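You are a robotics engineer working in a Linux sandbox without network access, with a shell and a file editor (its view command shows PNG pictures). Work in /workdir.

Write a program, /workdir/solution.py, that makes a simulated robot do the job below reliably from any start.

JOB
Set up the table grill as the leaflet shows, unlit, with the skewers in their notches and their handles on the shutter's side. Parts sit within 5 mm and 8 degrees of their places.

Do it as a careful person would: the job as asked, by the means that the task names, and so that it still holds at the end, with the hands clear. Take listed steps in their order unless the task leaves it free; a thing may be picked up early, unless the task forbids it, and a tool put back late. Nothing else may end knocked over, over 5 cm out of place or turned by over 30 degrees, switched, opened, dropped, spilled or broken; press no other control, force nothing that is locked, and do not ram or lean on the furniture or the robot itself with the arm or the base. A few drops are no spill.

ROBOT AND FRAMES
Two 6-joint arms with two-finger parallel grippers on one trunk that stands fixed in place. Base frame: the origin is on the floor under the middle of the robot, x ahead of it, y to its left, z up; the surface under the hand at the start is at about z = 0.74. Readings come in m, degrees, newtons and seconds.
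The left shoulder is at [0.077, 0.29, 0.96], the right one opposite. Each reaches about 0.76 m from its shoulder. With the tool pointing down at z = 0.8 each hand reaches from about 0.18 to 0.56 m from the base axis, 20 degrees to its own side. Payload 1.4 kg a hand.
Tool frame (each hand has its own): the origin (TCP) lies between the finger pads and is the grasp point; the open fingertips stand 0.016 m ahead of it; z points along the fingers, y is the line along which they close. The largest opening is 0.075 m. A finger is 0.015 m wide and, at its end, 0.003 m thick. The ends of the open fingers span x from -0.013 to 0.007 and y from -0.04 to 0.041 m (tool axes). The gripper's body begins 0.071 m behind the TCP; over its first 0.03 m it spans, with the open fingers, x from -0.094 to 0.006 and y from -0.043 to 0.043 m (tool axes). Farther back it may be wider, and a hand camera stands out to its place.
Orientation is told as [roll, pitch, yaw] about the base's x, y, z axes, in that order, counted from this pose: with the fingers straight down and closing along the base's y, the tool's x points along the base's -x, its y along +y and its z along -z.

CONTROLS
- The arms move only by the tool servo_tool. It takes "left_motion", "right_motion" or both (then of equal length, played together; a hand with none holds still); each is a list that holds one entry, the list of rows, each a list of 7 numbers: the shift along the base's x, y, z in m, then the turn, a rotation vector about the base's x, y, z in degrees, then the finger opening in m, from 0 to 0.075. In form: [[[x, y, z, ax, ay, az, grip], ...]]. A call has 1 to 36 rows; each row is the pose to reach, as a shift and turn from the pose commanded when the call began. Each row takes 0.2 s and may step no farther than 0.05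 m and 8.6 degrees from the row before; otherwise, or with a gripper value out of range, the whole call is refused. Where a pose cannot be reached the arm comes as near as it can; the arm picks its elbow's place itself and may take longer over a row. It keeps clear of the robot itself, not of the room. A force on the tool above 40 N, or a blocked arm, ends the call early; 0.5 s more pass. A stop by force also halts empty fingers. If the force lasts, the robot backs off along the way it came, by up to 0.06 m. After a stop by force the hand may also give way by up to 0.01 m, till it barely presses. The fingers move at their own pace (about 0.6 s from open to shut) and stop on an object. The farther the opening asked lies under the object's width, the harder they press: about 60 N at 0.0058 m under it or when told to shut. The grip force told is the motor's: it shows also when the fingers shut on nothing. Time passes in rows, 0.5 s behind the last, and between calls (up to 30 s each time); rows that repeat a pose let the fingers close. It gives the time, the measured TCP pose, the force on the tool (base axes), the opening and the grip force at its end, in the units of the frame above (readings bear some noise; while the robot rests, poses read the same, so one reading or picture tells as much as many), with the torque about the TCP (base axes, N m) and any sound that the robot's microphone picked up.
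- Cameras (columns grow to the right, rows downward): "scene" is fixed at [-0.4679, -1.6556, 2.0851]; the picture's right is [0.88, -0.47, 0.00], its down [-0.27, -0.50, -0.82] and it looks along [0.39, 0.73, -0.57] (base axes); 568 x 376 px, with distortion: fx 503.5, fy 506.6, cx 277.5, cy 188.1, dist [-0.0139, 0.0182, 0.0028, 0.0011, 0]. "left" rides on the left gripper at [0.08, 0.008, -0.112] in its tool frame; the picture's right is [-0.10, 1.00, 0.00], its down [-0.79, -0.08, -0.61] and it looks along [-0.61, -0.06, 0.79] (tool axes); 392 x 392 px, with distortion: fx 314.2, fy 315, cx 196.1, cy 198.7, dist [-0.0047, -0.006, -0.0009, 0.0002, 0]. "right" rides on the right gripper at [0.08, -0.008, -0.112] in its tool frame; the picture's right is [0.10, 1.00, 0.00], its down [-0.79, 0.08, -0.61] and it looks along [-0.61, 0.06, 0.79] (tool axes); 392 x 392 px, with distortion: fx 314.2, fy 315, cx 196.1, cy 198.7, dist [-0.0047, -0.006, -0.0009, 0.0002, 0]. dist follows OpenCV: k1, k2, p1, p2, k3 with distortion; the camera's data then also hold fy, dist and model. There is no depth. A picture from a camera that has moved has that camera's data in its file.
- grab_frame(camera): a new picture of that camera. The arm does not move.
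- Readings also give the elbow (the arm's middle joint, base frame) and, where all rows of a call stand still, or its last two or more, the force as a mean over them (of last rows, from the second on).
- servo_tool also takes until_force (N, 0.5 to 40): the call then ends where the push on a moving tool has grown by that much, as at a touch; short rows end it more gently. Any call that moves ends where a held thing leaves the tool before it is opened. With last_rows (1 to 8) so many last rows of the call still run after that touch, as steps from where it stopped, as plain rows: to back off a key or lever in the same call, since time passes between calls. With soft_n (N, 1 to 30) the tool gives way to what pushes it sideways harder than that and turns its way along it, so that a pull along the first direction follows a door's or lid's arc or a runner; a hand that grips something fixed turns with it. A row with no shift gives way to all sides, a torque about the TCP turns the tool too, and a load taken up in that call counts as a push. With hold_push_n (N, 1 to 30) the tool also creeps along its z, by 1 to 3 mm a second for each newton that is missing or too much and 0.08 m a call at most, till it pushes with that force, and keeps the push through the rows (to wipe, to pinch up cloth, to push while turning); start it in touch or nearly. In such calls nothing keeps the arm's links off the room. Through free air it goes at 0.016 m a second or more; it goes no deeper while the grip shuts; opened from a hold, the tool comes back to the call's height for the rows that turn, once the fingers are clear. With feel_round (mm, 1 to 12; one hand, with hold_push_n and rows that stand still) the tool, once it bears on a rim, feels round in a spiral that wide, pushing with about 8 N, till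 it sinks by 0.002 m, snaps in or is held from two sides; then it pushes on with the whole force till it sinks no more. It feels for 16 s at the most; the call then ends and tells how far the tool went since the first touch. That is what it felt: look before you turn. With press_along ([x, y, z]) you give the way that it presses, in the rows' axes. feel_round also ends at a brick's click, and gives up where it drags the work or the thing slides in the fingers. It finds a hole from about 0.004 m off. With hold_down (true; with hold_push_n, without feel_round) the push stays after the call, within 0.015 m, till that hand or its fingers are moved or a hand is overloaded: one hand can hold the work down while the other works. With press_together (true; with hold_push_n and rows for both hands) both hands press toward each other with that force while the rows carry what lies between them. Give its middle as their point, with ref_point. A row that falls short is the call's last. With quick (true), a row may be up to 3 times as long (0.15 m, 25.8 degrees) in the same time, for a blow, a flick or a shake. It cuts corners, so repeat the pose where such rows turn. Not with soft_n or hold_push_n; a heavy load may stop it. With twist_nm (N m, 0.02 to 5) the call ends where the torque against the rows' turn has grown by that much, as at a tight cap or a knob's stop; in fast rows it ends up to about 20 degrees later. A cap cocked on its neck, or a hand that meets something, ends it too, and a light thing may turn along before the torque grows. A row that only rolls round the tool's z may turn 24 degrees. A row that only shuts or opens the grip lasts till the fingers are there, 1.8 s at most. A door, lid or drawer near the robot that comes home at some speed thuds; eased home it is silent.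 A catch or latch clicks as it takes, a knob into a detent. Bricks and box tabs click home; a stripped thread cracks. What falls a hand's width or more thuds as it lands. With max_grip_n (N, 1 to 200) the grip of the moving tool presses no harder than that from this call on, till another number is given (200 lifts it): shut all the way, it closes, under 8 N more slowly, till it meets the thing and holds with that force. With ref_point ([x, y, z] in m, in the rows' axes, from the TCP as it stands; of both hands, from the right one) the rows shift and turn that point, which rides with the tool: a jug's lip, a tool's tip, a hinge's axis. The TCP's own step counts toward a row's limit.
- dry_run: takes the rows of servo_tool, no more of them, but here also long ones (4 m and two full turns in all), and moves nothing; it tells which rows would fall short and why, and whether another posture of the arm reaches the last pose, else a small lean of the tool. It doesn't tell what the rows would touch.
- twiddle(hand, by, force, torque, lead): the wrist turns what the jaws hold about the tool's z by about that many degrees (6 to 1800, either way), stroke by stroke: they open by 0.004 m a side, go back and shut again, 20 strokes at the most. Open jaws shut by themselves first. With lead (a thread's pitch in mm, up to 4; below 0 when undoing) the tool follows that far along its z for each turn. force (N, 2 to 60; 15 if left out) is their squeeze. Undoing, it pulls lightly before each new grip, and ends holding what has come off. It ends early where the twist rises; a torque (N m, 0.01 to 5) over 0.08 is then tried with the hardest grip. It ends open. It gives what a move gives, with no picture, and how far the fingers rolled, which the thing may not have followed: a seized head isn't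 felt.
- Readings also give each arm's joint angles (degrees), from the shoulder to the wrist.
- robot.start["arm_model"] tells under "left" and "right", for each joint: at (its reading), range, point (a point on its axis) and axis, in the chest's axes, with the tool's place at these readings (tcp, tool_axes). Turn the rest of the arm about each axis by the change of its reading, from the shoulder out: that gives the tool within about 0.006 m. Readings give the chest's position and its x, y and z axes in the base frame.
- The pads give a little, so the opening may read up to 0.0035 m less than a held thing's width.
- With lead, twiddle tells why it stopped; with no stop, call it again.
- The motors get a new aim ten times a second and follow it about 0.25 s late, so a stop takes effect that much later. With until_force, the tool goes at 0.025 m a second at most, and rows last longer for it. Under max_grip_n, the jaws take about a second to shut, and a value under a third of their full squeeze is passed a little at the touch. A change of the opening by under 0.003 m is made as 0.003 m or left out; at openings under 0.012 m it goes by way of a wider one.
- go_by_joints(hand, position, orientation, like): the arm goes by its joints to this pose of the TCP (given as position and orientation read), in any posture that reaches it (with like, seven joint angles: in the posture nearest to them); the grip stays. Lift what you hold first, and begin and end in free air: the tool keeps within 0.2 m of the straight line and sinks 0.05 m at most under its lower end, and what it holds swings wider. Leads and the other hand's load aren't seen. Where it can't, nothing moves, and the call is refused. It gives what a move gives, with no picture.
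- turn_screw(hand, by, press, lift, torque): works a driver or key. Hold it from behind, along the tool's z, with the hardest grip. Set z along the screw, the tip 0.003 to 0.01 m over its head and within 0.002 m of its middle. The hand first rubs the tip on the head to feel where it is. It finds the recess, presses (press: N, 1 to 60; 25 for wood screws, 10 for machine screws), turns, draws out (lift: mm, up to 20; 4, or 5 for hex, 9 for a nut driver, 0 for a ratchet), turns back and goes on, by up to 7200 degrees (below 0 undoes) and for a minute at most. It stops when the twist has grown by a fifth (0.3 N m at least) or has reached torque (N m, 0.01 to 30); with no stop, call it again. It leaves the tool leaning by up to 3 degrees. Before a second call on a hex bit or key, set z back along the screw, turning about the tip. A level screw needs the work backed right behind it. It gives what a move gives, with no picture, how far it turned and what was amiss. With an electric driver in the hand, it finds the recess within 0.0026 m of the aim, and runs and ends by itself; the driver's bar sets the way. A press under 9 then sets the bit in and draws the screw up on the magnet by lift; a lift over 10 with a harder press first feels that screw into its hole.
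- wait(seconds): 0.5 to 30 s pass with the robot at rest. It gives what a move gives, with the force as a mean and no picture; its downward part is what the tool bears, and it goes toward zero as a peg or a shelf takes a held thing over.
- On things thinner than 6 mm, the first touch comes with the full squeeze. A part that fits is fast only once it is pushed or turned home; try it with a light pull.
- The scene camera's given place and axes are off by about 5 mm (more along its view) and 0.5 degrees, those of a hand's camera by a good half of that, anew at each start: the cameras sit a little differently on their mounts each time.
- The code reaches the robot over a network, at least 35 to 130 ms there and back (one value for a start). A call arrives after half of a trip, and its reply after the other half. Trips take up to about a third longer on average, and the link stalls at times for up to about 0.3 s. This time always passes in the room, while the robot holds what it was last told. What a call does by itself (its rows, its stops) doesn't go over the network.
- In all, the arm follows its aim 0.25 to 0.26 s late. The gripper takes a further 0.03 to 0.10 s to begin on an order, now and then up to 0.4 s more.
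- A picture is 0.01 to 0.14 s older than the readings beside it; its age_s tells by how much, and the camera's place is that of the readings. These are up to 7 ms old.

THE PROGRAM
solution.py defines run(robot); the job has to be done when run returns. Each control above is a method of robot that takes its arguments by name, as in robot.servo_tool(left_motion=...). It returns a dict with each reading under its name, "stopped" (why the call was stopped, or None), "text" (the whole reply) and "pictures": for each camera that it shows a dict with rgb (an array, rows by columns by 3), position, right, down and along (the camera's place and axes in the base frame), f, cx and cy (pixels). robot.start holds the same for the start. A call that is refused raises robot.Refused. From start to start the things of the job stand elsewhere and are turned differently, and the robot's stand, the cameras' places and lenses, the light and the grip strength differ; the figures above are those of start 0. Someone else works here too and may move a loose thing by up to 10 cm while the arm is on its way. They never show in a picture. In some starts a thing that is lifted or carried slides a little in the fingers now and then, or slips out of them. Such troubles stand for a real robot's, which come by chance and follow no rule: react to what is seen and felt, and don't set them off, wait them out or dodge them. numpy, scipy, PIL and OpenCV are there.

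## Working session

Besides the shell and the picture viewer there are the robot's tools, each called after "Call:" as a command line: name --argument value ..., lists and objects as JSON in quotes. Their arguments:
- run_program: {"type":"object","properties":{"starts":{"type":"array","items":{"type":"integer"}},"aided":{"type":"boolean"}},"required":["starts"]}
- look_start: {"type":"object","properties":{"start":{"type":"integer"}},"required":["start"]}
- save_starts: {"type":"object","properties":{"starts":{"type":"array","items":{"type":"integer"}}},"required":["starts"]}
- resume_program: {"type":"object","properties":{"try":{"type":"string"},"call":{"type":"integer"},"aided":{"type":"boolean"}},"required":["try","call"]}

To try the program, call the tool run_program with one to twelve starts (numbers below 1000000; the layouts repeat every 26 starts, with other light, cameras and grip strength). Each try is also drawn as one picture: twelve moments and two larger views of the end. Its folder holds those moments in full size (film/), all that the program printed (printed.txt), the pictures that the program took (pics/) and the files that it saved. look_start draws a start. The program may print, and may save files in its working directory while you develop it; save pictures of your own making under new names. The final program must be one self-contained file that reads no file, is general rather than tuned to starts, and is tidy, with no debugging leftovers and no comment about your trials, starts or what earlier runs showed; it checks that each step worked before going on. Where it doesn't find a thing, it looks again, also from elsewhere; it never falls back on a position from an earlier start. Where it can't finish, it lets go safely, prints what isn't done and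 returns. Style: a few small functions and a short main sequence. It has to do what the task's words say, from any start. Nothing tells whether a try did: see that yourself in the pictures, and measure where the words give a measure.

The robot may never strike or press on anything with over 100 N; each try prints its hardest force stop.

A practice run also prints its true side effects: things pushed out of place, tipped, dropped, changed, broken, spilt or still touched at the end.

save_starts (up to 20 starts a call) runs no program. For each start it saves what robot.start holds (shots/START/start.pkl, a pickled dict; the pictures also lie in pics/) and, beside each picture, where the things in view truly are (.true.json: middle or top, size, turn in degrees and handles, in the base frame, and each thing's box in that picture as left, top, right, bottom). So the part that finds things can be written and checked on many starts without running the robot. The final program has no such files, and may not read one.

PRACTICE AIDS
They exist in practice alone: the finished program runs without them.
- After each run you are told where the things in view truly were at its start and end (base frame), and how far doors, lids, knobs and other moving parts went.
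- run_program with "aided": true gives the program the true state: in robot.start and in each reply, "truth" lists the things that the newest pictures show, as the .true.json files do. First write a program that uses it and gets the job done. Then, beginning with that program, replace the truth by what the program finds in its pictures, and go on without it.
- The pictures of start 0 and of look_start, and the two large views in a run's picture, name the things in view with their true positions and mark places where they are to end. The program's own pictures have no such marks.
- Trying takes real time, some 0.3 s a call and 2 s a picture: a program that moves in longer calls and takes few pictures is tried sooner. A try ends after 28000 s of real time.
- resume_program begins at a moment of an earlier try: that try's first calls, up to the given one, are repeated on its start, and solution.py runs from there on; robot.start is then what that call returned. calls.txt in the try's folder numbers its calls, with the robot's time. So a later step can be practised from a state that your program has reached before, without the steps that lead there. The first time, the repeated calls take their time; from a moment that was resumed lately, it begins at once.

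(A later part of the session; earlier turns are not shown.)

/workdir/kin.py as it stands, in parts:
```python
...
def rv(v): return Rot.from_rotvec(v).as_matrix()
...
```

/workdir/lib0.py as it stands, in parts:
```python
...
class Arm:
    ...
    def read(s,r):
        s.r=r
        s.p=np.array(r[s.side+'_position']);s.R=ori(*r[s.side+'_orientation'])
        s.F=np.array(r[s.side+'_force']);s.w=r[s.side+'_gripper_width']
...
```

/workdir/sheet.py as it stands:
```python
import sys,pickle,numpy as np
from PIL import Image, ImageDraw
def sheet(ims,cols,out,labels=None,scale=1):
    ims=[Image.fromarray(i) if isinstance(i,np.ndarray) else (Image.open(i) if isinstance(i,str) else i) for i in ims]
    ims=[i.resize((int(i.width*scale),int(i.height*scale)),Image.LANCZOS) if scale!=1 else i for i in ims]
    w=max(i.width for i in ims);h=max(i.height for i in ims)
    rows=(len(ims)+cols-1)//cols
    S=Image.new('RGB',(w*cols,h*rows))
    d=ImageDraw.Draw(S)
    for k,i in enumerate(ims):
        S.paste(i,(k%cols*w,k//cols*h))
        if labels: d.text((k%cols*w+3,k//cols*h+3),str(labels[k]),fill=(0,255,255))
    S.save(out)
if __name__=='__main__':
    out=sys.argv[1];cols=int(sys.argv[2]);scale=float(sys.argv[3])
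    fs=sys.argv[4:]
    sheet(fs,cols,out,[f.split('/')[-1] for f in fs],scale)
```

View /workdir/view/a.png

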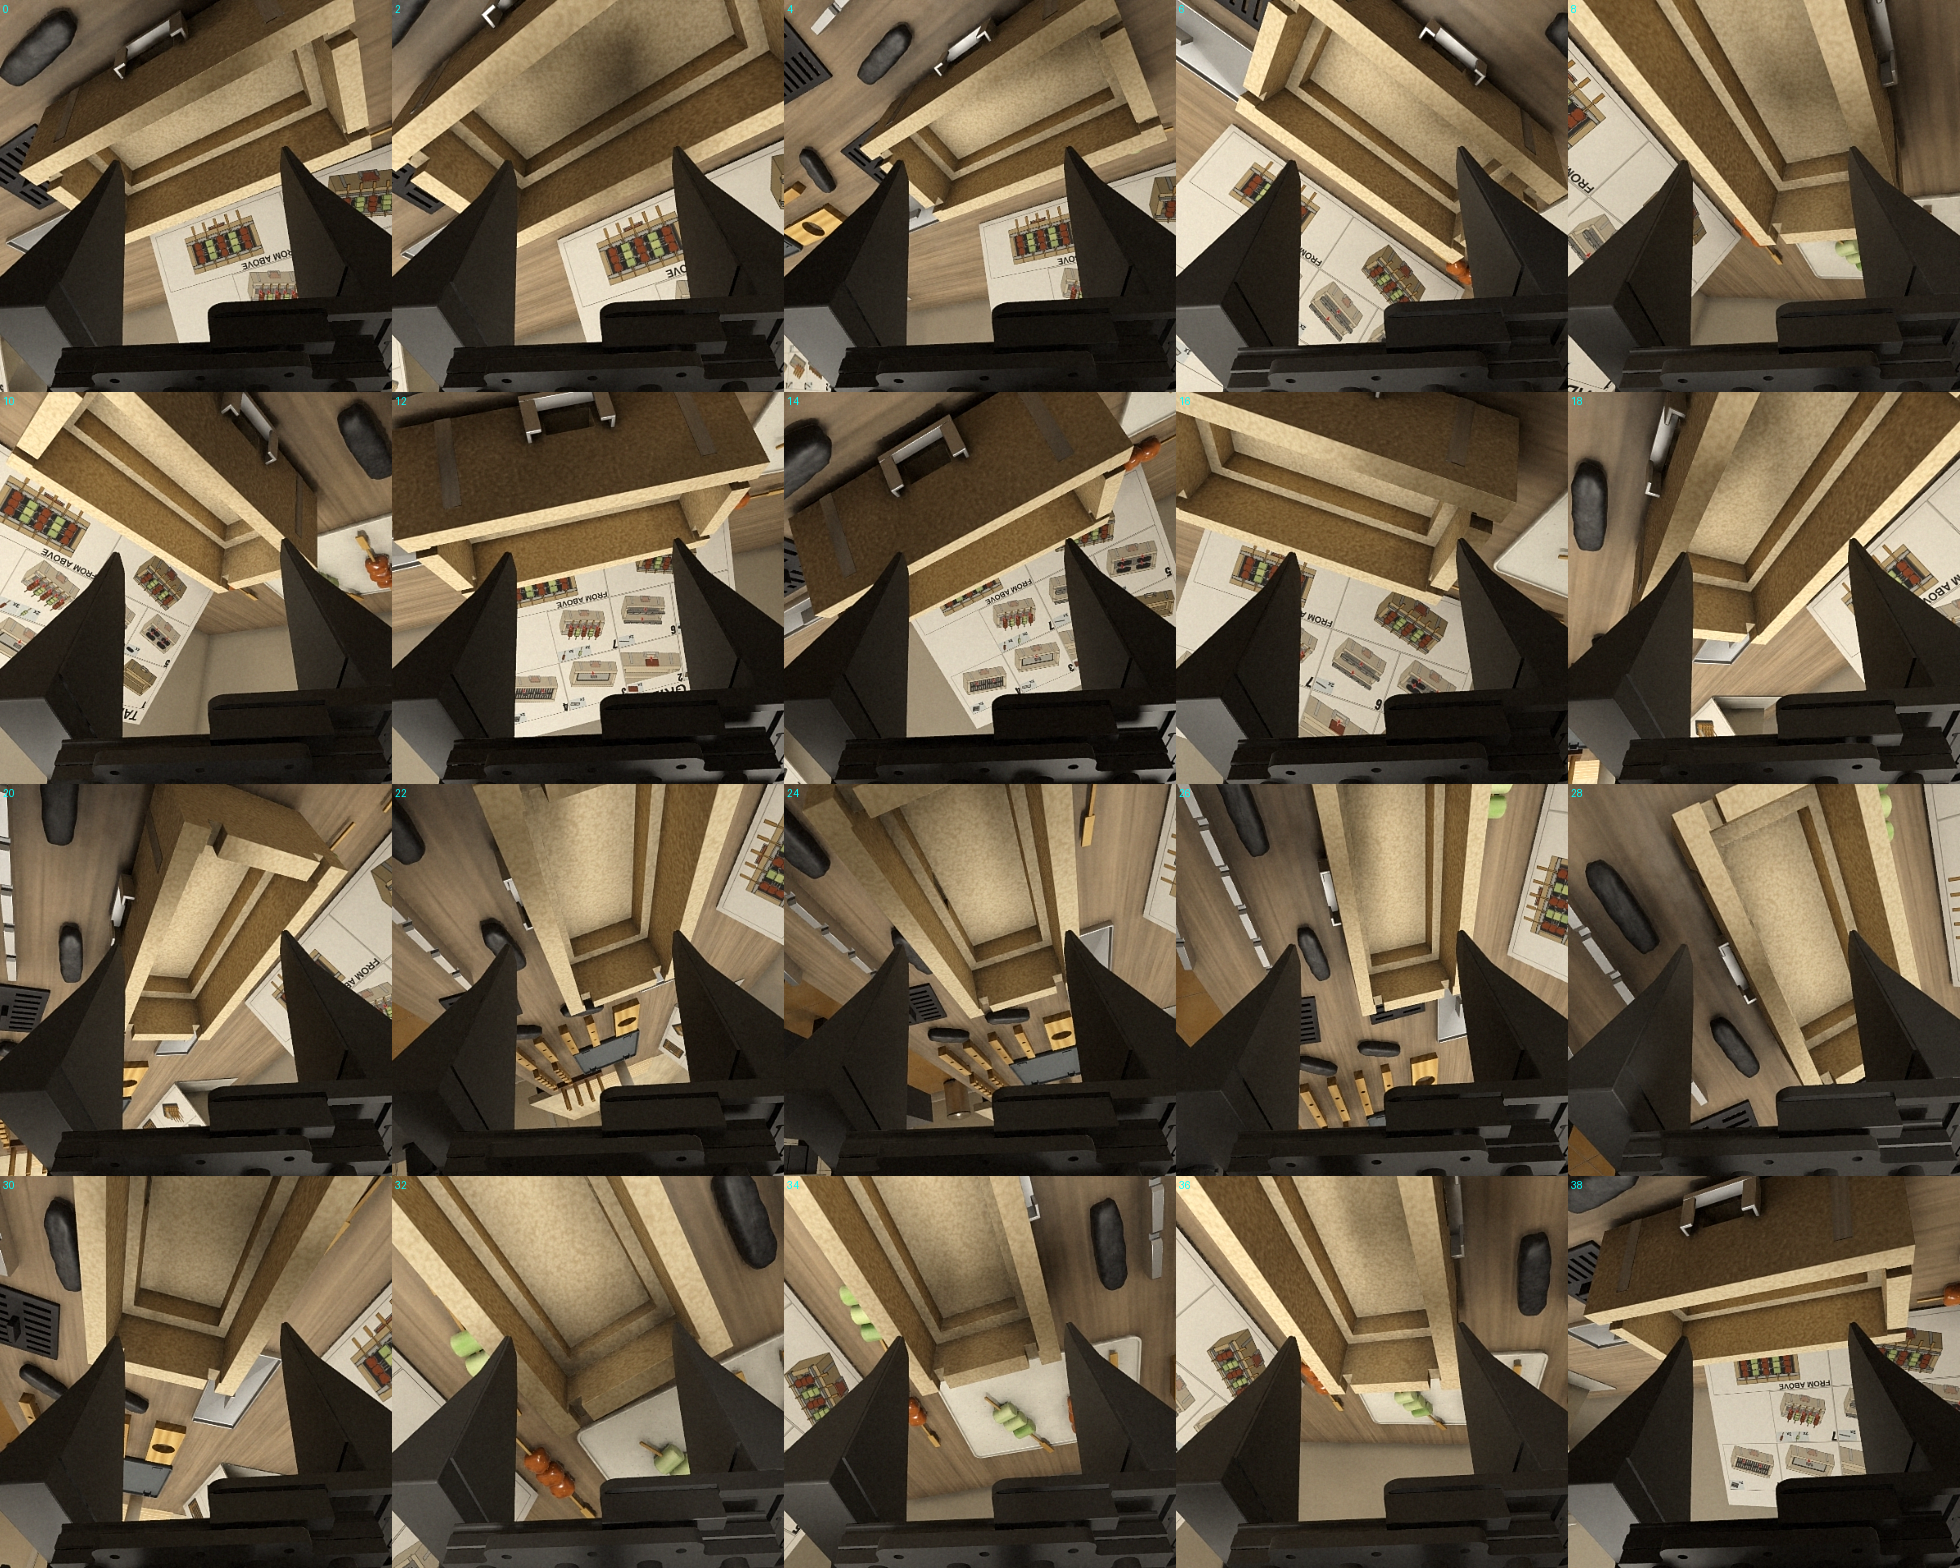

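View /workdir/view/b.png

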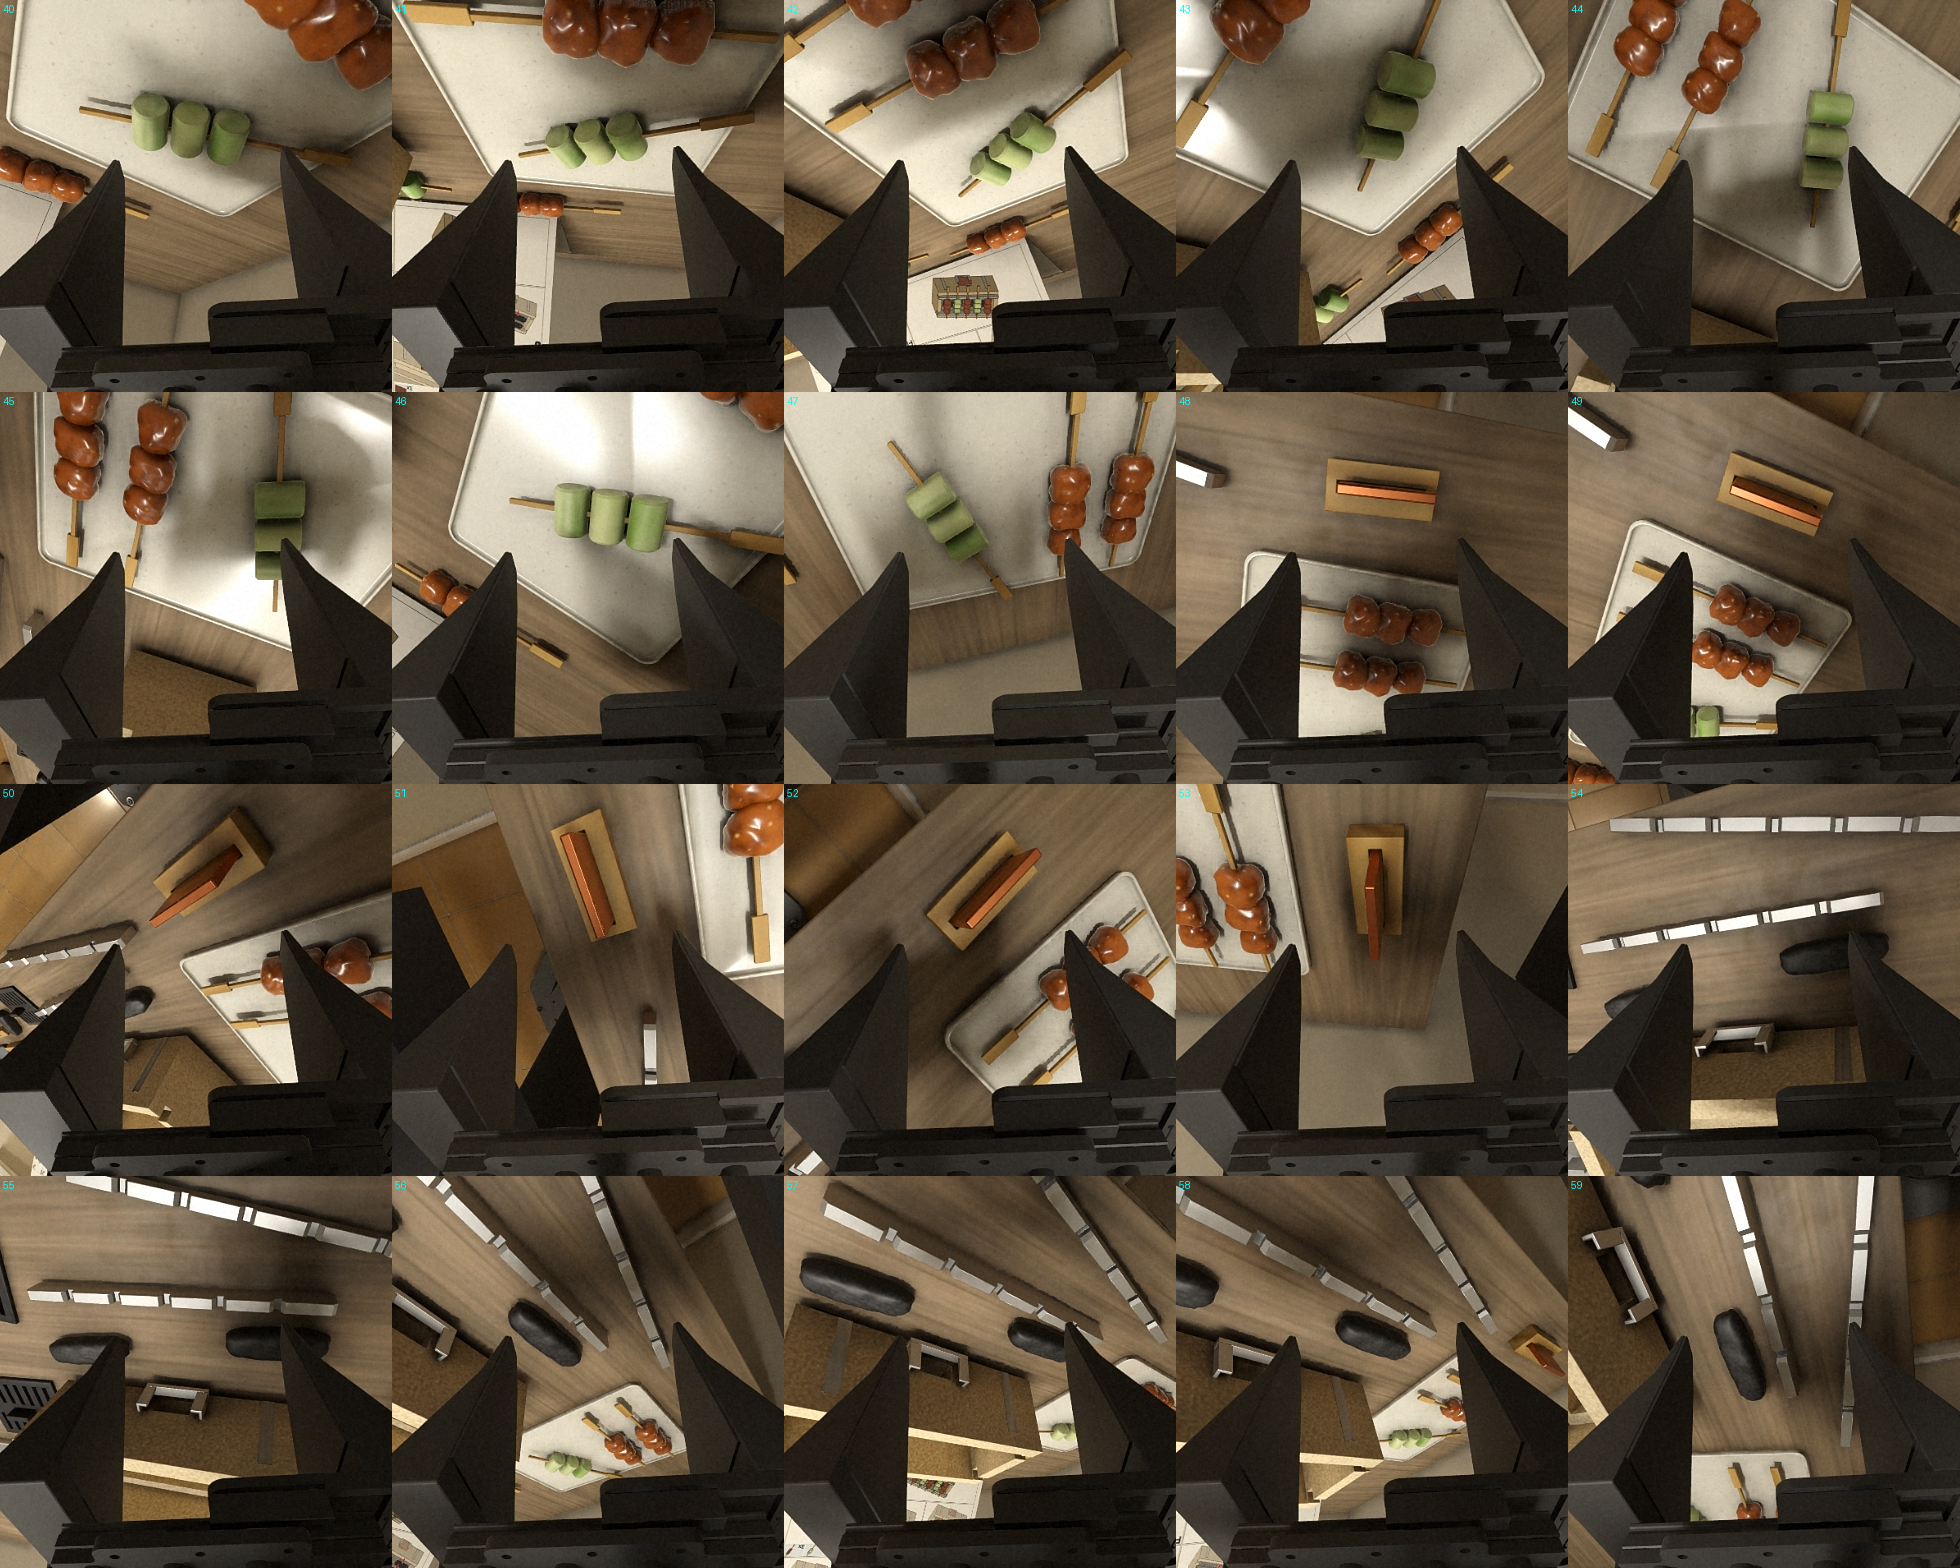

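View /workdir/view/c.png

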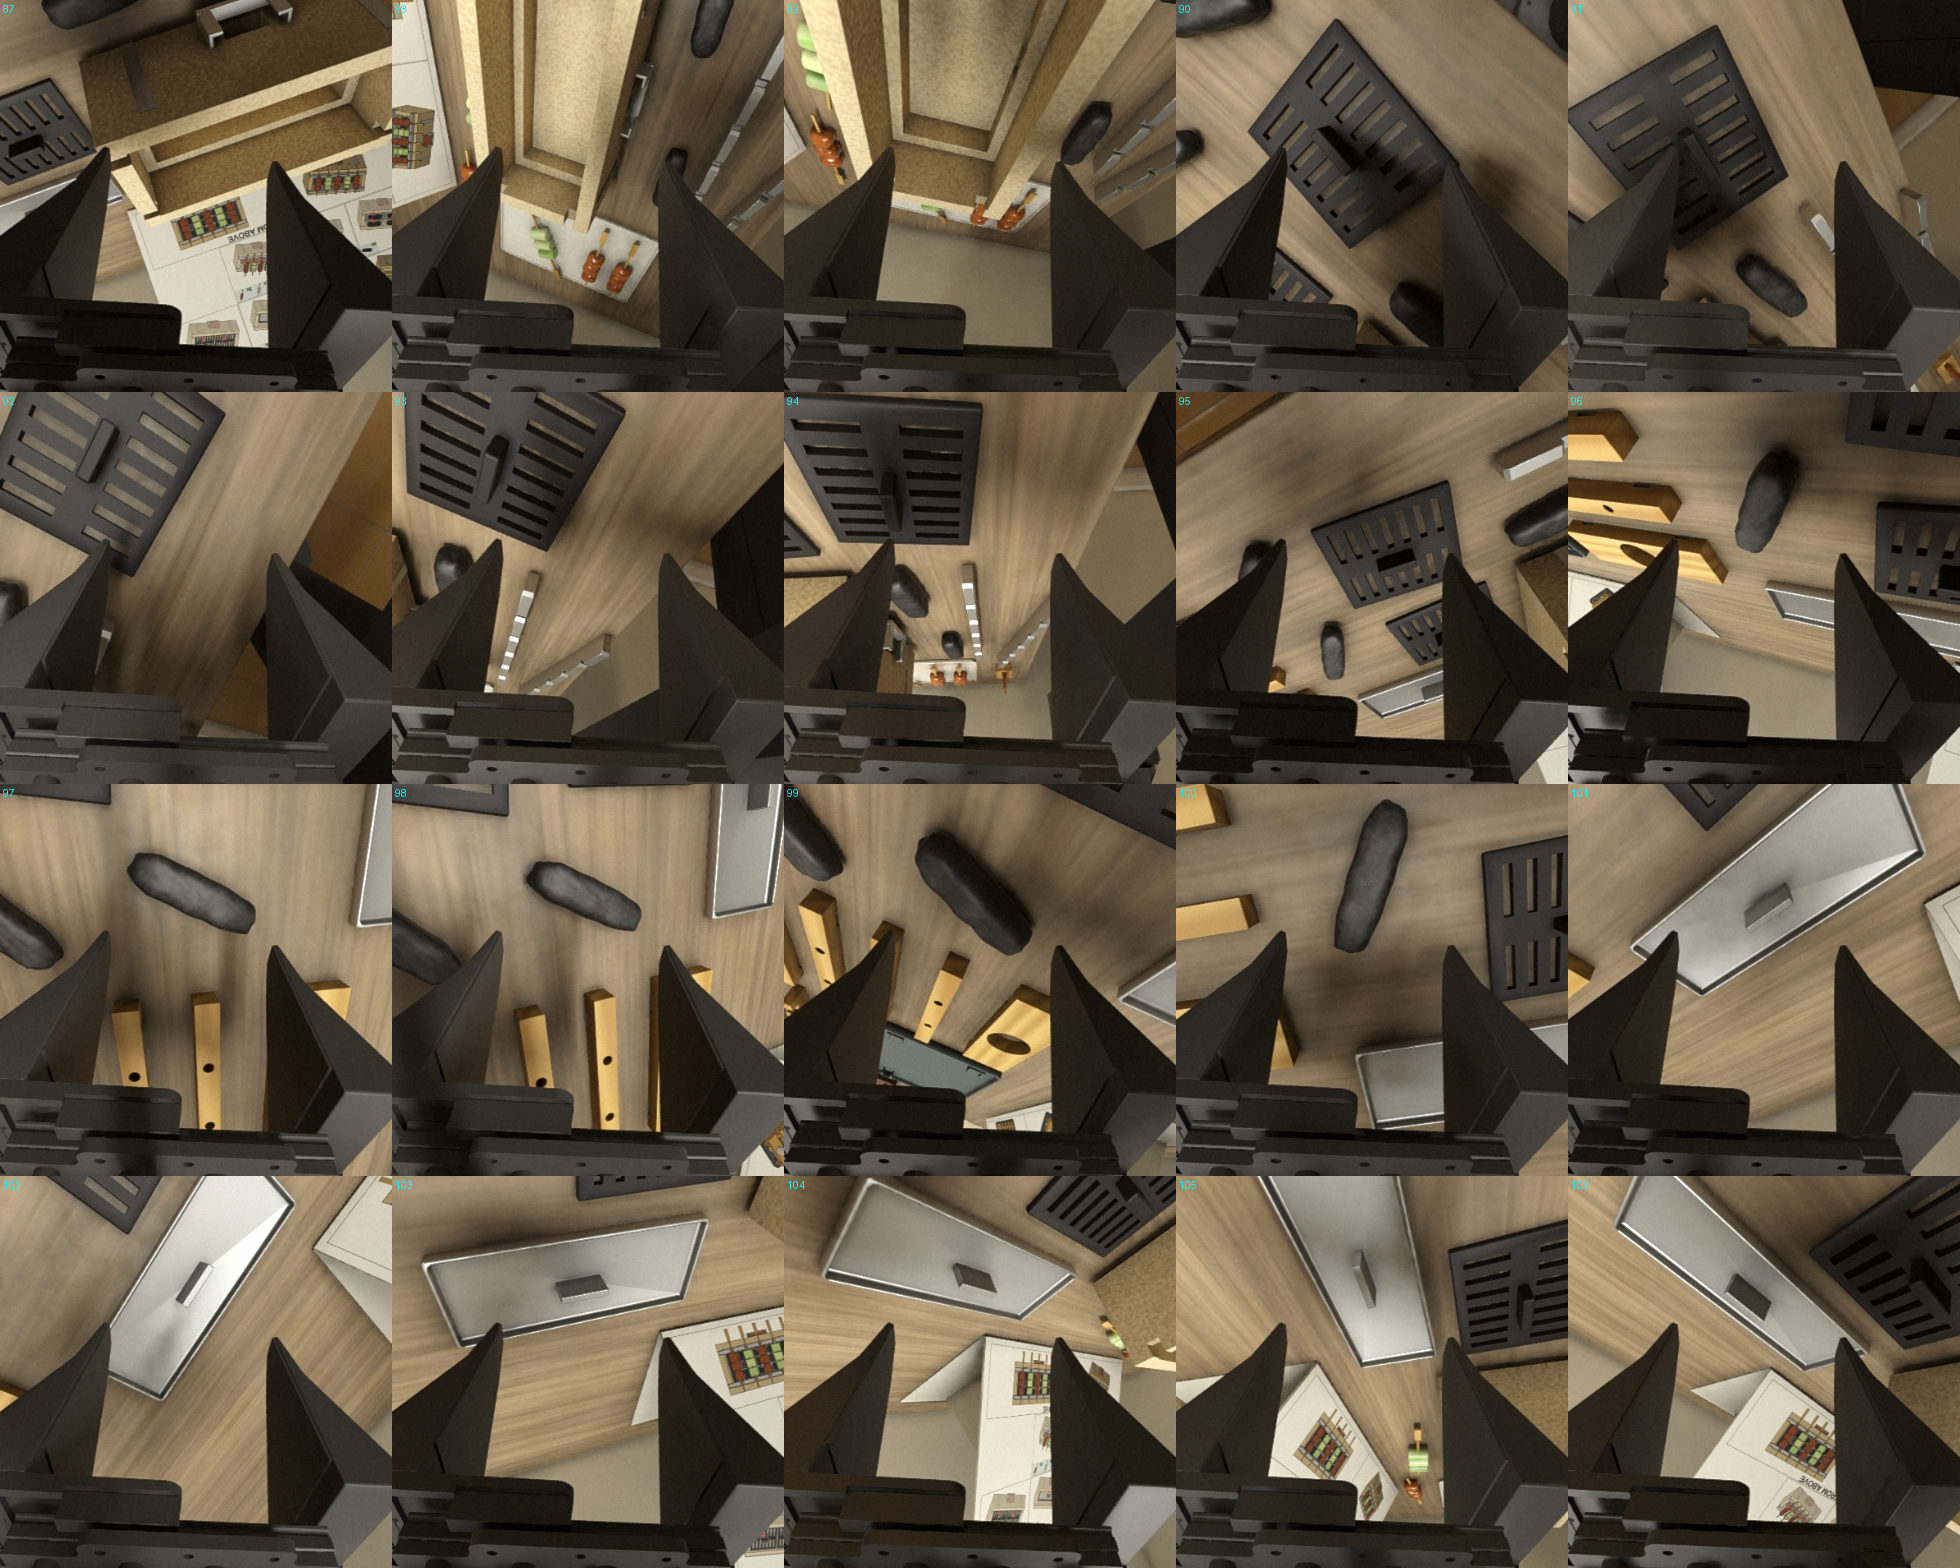

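```bash
cd /workdir; cat > pg.py <<'E'
# offline photogrammetry helpers
import numpy as np,cv2,pickle
from scipy.optimize import least_squares
from scipy.ndimage import map_coordinates
from kin import *
from sheet import sheet
from PIL import Image
np.set_printoptions(precision=2,suppress=True,linewidth=170)
def pose(p,R):
    T=np.eye(4);T[:3,:3]=R;T[:3,3]=p;return T
def se3(x): return pose(x[:3],rv(x[3:6]))
def flat(x,y,z,yaw): return pose([x,y,z],rv([0,0,np.radians(yaw)]))
inv=np.linalg.inv
def app(T,X): return X@T[:3,:3].T+T[:3,3]
def campose(pic):
    M=np.array([pic['right'],pic['down'],pic['along']]).T
    return pose(pic['position'],Rot.from_matrix(M).as_matrix())
def project(pic,X):
    x=X[...,0]/X[...,2];y=X[...,1]/X[...,2];r=x*x+y*y;k=pic['dist'];f=1+k[0]*r+k[1]*r*r
    return np.stack([pic['cx']+pic['f']*(x*f+2*k[2]*x*y+k[3]*(r+2*x*x)),pic['cy']+pic['fy']*(y*f+k[2]*(r+2*y*y)+2*k[3]*x*y)],-1)
def inside(B,P): return ((P[:,None]>B[None,:,0::2])&(P[:,None]<B[None,:,1::2])).all(-1).any(-1)
def edge_index(B,step):
    """samples as (box, axis, corner a, corner b, fraction)"""
    out=[]
    for i,b in enumerate(B):
        for ax in range(3):
            L=b[2*ax+1]-b[2*ax];n=max(1,int(L/step))
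            for u in (0,1):
                for v in (0,1):
                    out+=[(i,ax,u,v,(k+.5)/n) for k in range(n)]
    I=np.array(out);P,D=edge_points(B,I)
    ax=I[:,1].astype(int);E=np.eye(3);U=E[(ax+1)%3]*2e-4;V=E[(ax+2)%3]*2e-4
    c=sum(inside(B,P+a*U+b*V).astype(int) for a in(-1,1) for b in(-1,1))
    return I[c%2==1]
def edge_points(B,I):
    i,ax,u,v=I[:,:4].astype(int).T;t=I[:,4];n=np.arange(len(I));P=np.zeros((len(I),3))
    P[n,ax]=B[i,2*ax]*(1-t)+B[i,2*ax+1]*t
    P[n,(ax+1)%3]=B[i,2*((ax+1)%3)+u];P[n,(ax+2)%3]=B[i,2*((ax+2)%3)+v]
    return P,np.eye(3)[ax]
def hidden(B,P,eye):
    d=eye-P;d[np.abs(d)<1e-9]=1e-9
    a=(B[None,:,0::2]+1e-4-P[:,None])/d[:,None];b=(B[None,:,1::2]-1e-4-P[:,None])/d[:,None]
    lo=np.minimum(a,b).max(-1);hi=np.maximum(a,b).min(-1)
    return ((hi>np.maximum(lo,1e-3))&(lo<1)).any(-1)
def finger_mask(pics):
    m=np.percentile(np.array([p['rgb'].max(-1) for p in pics]),85,axis=0)<105
    m=m.astype(np.uint8);m[330:]=1;m[:130]=0
    m[:]=np.maximum.accumulate(m,axis=0)
    return cv2.dilate(m,np.ones((7,7),np.uint8))>0
def prep(pic,s=0.7): return cv2.GaussianBlur(np.sqrt(pic['rgb'].astype(np.float32)),(0,0),s)
def visible(pic,mask,T,B,P,D):
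    X=app(T,P);uv=project(pic,X);h,w=mask.shape
    k=(X[:,2]>0.02)&(np.abs(X[:,:2]).max(1)<X[:,2])&(uv>3).all(1)&(uv[:,0]<w-4)&(uv[:,1]<h-4)
    k[k]=~mask[uv[k,1].astype(int),uv[k,0].astype(int)]
    k[k]=~hidden(B,P[k],inv(T)[:3,3])
    t=project(pic,app(T,P[k]+1e-4*D[k]))-uv[k];t/=np.linalg.norm(t,axis=1,keepdims=True)
    return k,uv[k],np.stack([-t[:,1],t[:,0]],1)
def search(img,uv,n,reach):
    s=np.arange(-reach-1,reach+1.1,0.5);t=np.stack([n[:,1],-n[:,0]],1)
    pr=0
    for a in(-2,-1,0,1,2):
        q=(uv[:,None]+s[None,:,None]*n[:,None]+a*t[:,None]).astype(np.float32)
        pr=pr+cv2.remap(img,q[...,0],q[...,1],cv2.INTER_LINEAR,borderMode=cv2.BORDER_REPLICATE)/5
    g=np.linalg.norm(pr[:,2:]-pr[:,:-2],axis=-1);s=s[1:-1]
    pk=(g[:,1:-1]>=g[:,:-2])&(g[:,1:-1]>g[:,2:])
    sc=np.where(pk,np.minimum(g[:,1:-1],1.5)*np.exp(-0.5*(s[1:-1]/(0.7*reach))**2),0)
    j=sc.argmax(1)+1;i=np.arange(len(uv));a,b,c=g[i,j-1],g[i,j],g[i,j+1]
    off=s[j]+0.25*(a-c)/np.minimum(a-2*b+c,-1e-6)
    return off,np.where(sc.max(1)>0,b,0)
def draw(pic,uvs,scale=3,cols=None):
    im=cv2.resize(pic['rgb'],None,fx=scale,fy=scale,interpolation=cv2.INTER_CUBIC)
    for j,uv in enumerate(uvs):
        for u,v in uv: cv2.circle(im,(int((u+.5)*scale),int((v+.5)*scale)),1,[(0,255,255),(255,0,255),(0,255,0),(255,0,0)][j%4],-1)
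    return im
def omaps(img,mask,blur):
    gx=cv2.Sobel(img,cv2.CV_32F,1,0)/8;gy=cv2.Sobel(img,cv2.CV_32F,0,1)/8
    k=(gx*gx+gy*gy).argmax(-1)[...,None];gx=np.take_along_axis(gx,k,-1)[...,0];gy=np.take_along_axis(gy,k,-1)[...,0]
    m=np.minimum(np.hypot(gx,gy),0.6)*~mask;a=np.arctan2(gy,gx)
    return np.array([cv2.GaussianBlur(m*np.cos(a-b)**8,(0,0),blur) for b in np.arange(12)*np.pi/12])
def coarse(pic,mask,T,B,I,rad=45):
    P,D=edge_points(B,I);M=omaps(prep(pic,1),mask,2.5);best=(-1,)
    M=np.pad(M,((0,0),(rad+2,rad+2),(rad+2,rad+2)))
    for roll in np.arange(-6,7,2):
      for dz in(-.012,0,.012):
        T1=se3([0,0,dz,0,0,np.radians(roll)])@T
        k,uv,n=visible(pic,mask,T1,B,P,D)
        if k.sum()<20:continue
        b=np.round(np.arctan2(n[:,1],n[:,0])/(np.pi/12)).astype(int)%12;u=np.round(uv).astype(int)+2
        S=sum(M[bb,y:y+2*rad+1,x:x+2*rad+1] for bb,(x,y) in zip(b,u))/k.sum()
        j=np.unravel_index(S.argmax(),S.shape)
        if S.max()>best[0]:best=(S.max(),se3([0,0,0,-(j[0]-rad)/314,(j[1]-rad)/314,0])@T1)
    return best[-1] if len(best)>1 else T
def refine(pic,mask,T,B,I,reaches=(10,8,6,4,3,2,2),T0=None):
    P,D=edge_points(B,I);img=prep(pic)
    for reach in reaches:
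        k,uv,n=visible(pic,mask,T,B,P,D)
        if k.sum()<10:return T,0,np.eye(6)
        off,g=search(img,uv,n,reach);w=(g>0.25)*1.0
        X=app(T,P[k])
        J=np.stack([((project(pic,app(se3(e*1e-5),X))-uv)*n).sum(1)/1e-5 for e in np.eye(6)],1)
        x=np.zeros(6)
        for _ in range(6):
            r=off-J@x;W=w/(1+(r/(0.25*reach))**2)
            H=J.T@(J*W[:,None]);x=np.linalg.solve(H+np.diag([1/.005**2]*3+[1/.03**2]*3)*.05*reach,J.T@(W*off))
        T=se3(x)@T
    return T,((np.abs(off)<1)&(g>.25)).mean(),H
E
cat > g1.py <<'E'
from pg import *
L=pickle.load(open('runs/005_start19/log.pkl','rb'))
M={s:finger_mask([l['pic'] for l in L if l['side']==s]) for s in('left','right')}
def grill(p):
    W,wi,li,lz,lw,ll,fz,sw,sz=p
    B=[[-130,130,-W,-wi,0,100],[-130,130,wi,W,0,100],[-130,130,-wi,wi,0,fz],[-li,li,-wi,-lw,fz,lz],[-li,li,lw,wi,fz,lz]]
    for s in(-1,1):
        B+=[sorted([s*li,s*130])+[-wi,wi,fz,sz],sorted([s*li,s*130])+[-sw,sw,sz,100],sorted([s*ll,s*li])+[-lw,lw,fz,lz]]
    return np.array(B,float)/1000
p0=np.array([65,50,115,40,40,105,15,39,88.])
G=flat(0.466,0.113,0.74,-90)
if __name__=='__main__':
  B=grill(p0);I=edge_index(B,0.005);P,D=edge_points(B,I);ims=[]
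  for i in (0,6,20,26,30,87):
    l=L[i];pic=l['pic'];m=M[l['side']];T0=inv(campose(pic))@G
    T=coarse(pic,m,T0,B,I);T,q,_=refine(pic,m,T,B,I);print(i,q)
    ims.append(draw(pic,[visible(pic,m,T,B,P,D)[1],visible(pic,m,T0,B,P,D)[1][::2]],1.6))
  sheet(ims,3,'view/a.png')
E
python3 g1.py
```

```text
0 0.6513409961685823
6 0.579476861167002
20 0.6268656716417911
26 0.7761806981519507
30 0.625
87 0.6777041942604857
```

View /workdir/view/a.png

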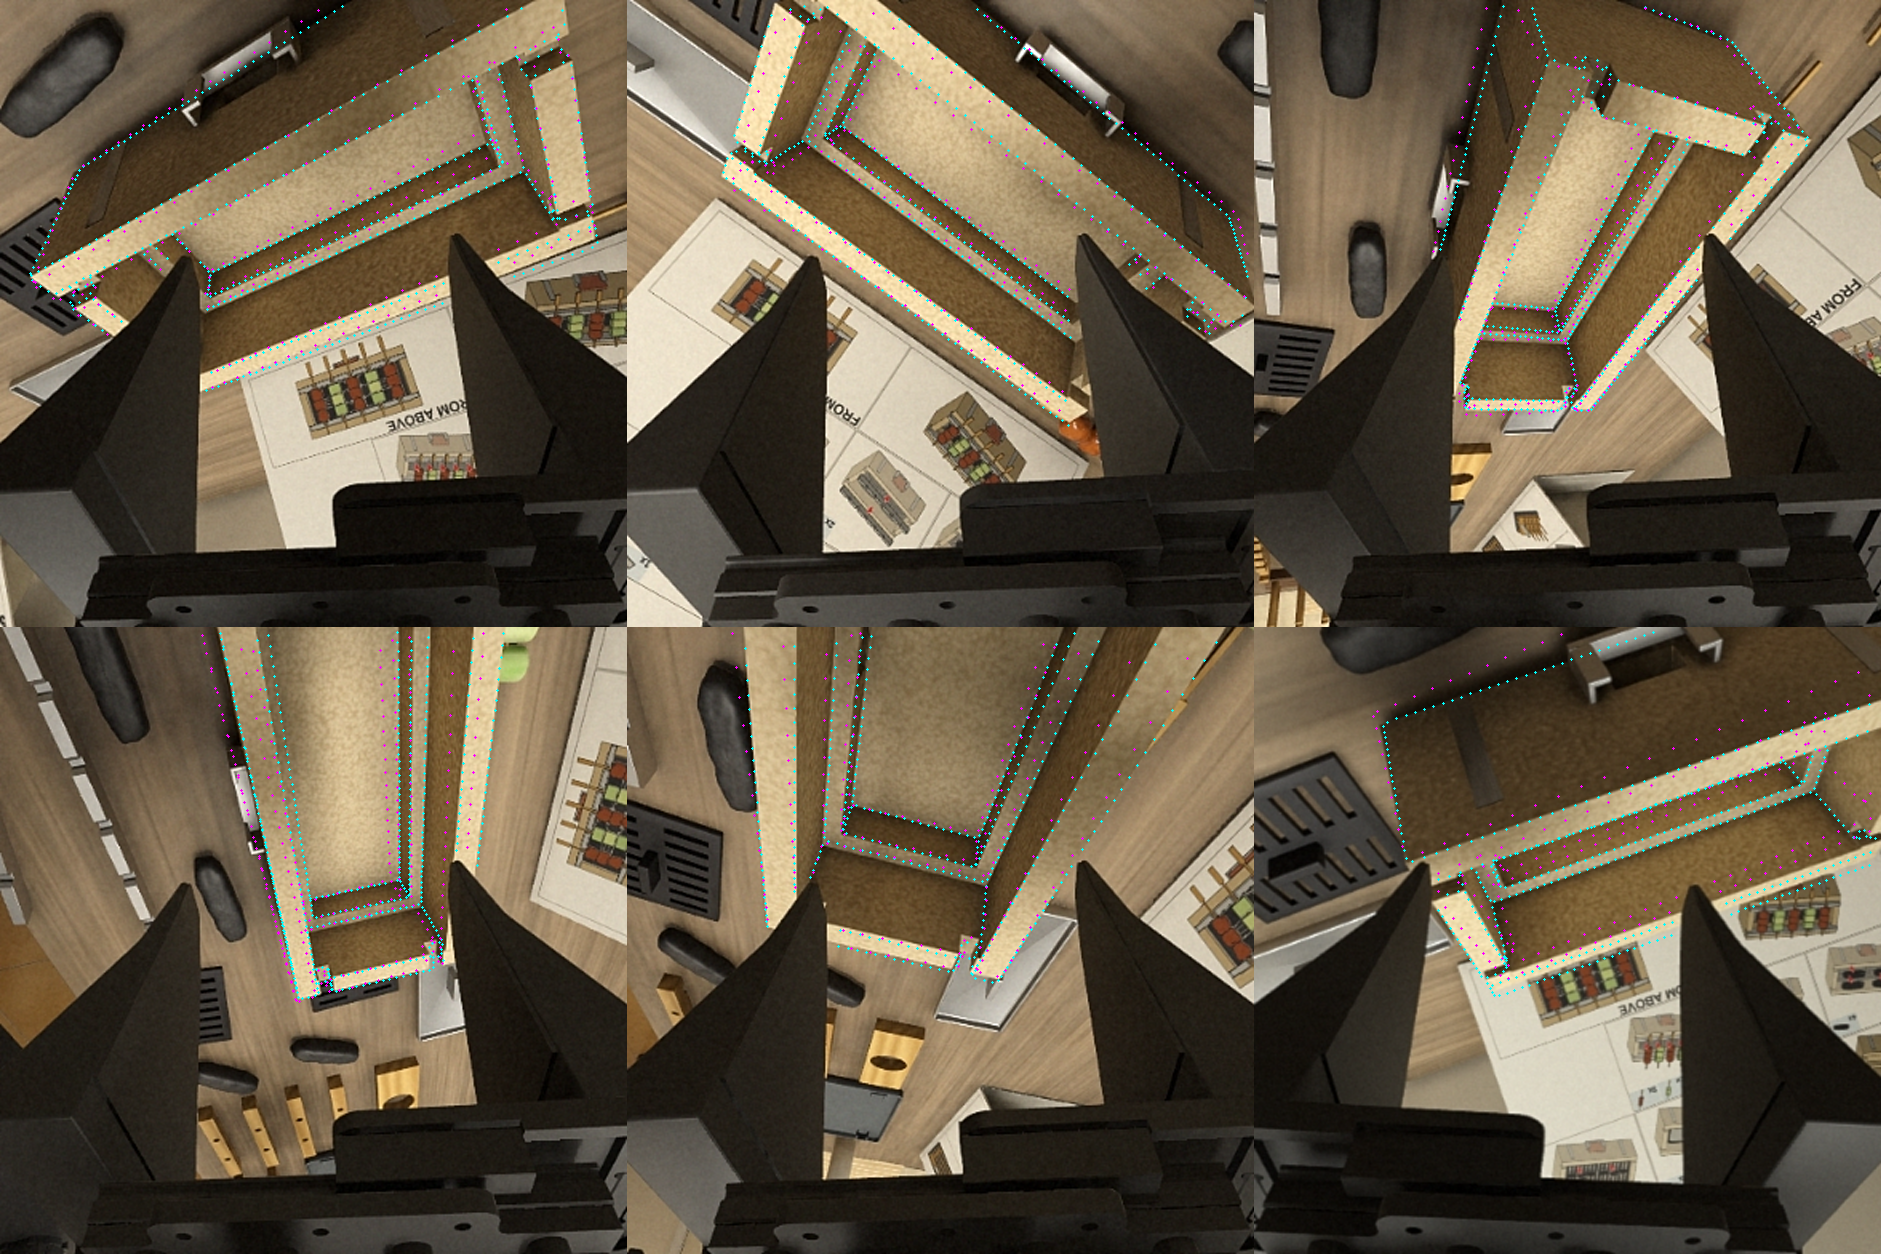

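```bash
cd /workdir; cat >> pg.py <<'E'
def bundle(model,p,views,reaches=(4,3,3,2,2,1.5,1.5),free=None,step=0.004,prior=None,fixpose=False):
    """views: list of [pic,mask,T]; returns p"""
    p=np.array(p,float);imgs=[prep(v[0]) for v in views];free=np.arange(len(p)) if free is None else np.array(free)
    for reach in reaches:
        B=model(p);I=edge_index(B,step);P,D=edge_points(B,I)
        dP=[(edge_points(model(p+1e-3*np.eye(len(p))[j]),I)[0]-P)/1e-3 for j in free]
        S=np.eye(len(free))*0.3;b=np.zeros(len(free));keep=[];res=[]
        for v,img in zip(views,imgs):
            pic,mask,T=v;k,uv,n=visible(pic,mask,T,B,P,D)
            if k.sum()<8:keep.append(None);continue
            off,g=search(img,uv,n,reach);w=(g>0.25)/(1+(off/(0.4*reach))**2);X=app(T,P[k]);res+=list(off[g>.25])
            J=np.stack([((project(pic,app(se3(e*1e-5),X))-uv)*n).sum(1)/1e-5 for e in np.eye(6)],1)
            K=np.stack([((project(pic,app(T,P[k]+d[k]*1e-2))-uv)*n).sum(1)/1e-2 for d in dP],1)
            Hi=inv(J.T@(J*w[:,None])+np.diag([1/.005**2]*3+[1/.03**2]*3)*(1e9 if fixpose else .05));C=J.T@(K*w[:,None]);a=J.T@(w*off)
            S+=K.T@(K*w[:,None])-C.T@Hi@C;b+=K.T@(w*off)-C.T@Hi@a;keep.append((Hi,C,a))
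        dp=np.linalg.solve(S,b);p[free]+=dp
        for v,kk in zip(views,keep):
            if kk:v[2]=se3(kk[0]@(kk[2]-kk[1]@dp))@v[2]
        print(reach,p,'med',np.median(np.abs(res)).round(2))
    print('sd',np.sqrt(np.diag(inv(S)))*0.5)
    return p
E
cat > g2.py <<'E'
from g1 import *
def grill(p):
    W,wi,li,lz,lw,ll,fz,sw,sz,H,so=p
    B=[[-130,130,-W,-wi,0,H],[-130,130,wi,W,0,H],[-130,130,-wi,wi,0,fz],[-li,li,-wi,-lw,fz,lz],[-li,li,lw,wi,fz,lz]]
    for s in(-1,1):
        B+=[sorted([s*li,s*130])+[-wi,wi,fz,sz],sorted([s*li,s*130])+[-sw,sw,sz,H],sorted([s*ll,s*li])+[-lw,lw,fz,lz]]
    return np.array(B,float)/1000
if __name__=='__main__':
  p=np.r_[p0,100,0];B=grill(p);I=edge_index(B,0.005);V=[];idx=[]
  for i,l in enumerate(L):
    if l['tag']!='grill':continue
    pic=l['pic'];m=M[l['side']];T0=inv(campose(pic))@G
    T=coarse(pic,m,T0,B,I);T,q,_=refine(pic,m,T,B,I);print(i,round(q,2),end='; ')
    if q>0.4:V.append([pic,m,T]);idx.append(i)
  p=bundle(grill,p,V,(5,4,4,3,3,2,2,1.5,1.5))
  pickle.dump((p,idx,[v[2] for v in V]),open('g2.pkl','wb'))
E
time python3 g2.py
```

```text
0 0.65; 1 0.58; 2 0.65; 3 0.58; 4 0.65; 5 0.62; 6 0.58; 7 0.73; 8 0.58; 9 0.58; 10 0.53; 11 0.84; 12 0.89; 13 0.92; 14 0.93; 15 0.69; 16 0.53; 17 0.7; 18 0.73; 19 0.64; 20 0.63; 21 0.64; 22 0.6; 23 0.7; 24 0.72; 25 0.64; 26 0.78; 27 0.74; 28 0.68; 29 0.61; 30 0.62; 31 0.75; 32 0.68; 33 0.76; 34 0.78; 35 0.56; 36 0.68; 37 0.68; 38 0.76; 39 0.77; 60 0.59; 61 0.66; 62 0.6; 63 0.68; 64 0.71; 65 0.73; 66 0.62; 67 0.53; 68 0.49; 69 0.51; 70 0.63; 71 0.68; 72 0.71; 73 0.62; 74 0.49; 75 0.51; 76 0.62; 77 0.46; 78 0.69; 79 0.73; 80 0.62; 81 0.59; 82 0.7; 83 0.68; 84 0.86; 85 0.85; 86 0.66; 87 0.68; 88 0.67; 89 0.62; 5 [ 65.25  49.63 114.58  40.81  39.95 103.91  14.62  38.33  86.15  98.42   0.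  ] med 0.65
4 [ 65.31  49.53 114.38  41.44  39.81 103.19  15.17  37.86  85.02  97.72   0.  ] med 0.5
4 [ 65.4   49.53 114.28  41.95  39.71 102.7   15.76  37.61  84.17  97.22   0.  ] med 0.41
3 [ 65.5   49.59 114.21  42.2   39.64 102.4   16.17  37.53  83.42  96.74   0.  ] med 0.32
3 [ 65.59  49.65 114.16  42.1   39.62 102.24  16.18  37.53  82.84  96.28   0.  ] med 0.24
2 [ 65.68  49.73 114.12  41.69  39.63 102.12  15.85  37.55  82.23  95.68   0.  ] med 0.2
2 [ 65.74  49.77 114.1   41.31  39.64 102.04  15.52  37.57  81.76  95.19   0.  ] med 0.17
1.5 [ 65.78  49.81 114.1   40.96  39.65 101.99  15.21  37.59  81.38  94.79   0.  ] med 0.15
1.5 [ 65.81  49.83 114.09  40.62  39.65 101.96  14.9   37.59  81.03  94.42   0.  ] med 0.14
sd [0.01 0.01 0.01 0.05 0.01 0.02 0.05 0.02 0.06 0.05 0.91]
real	0m36.873s
user	0m35.383s
sys	0m1.637s
```

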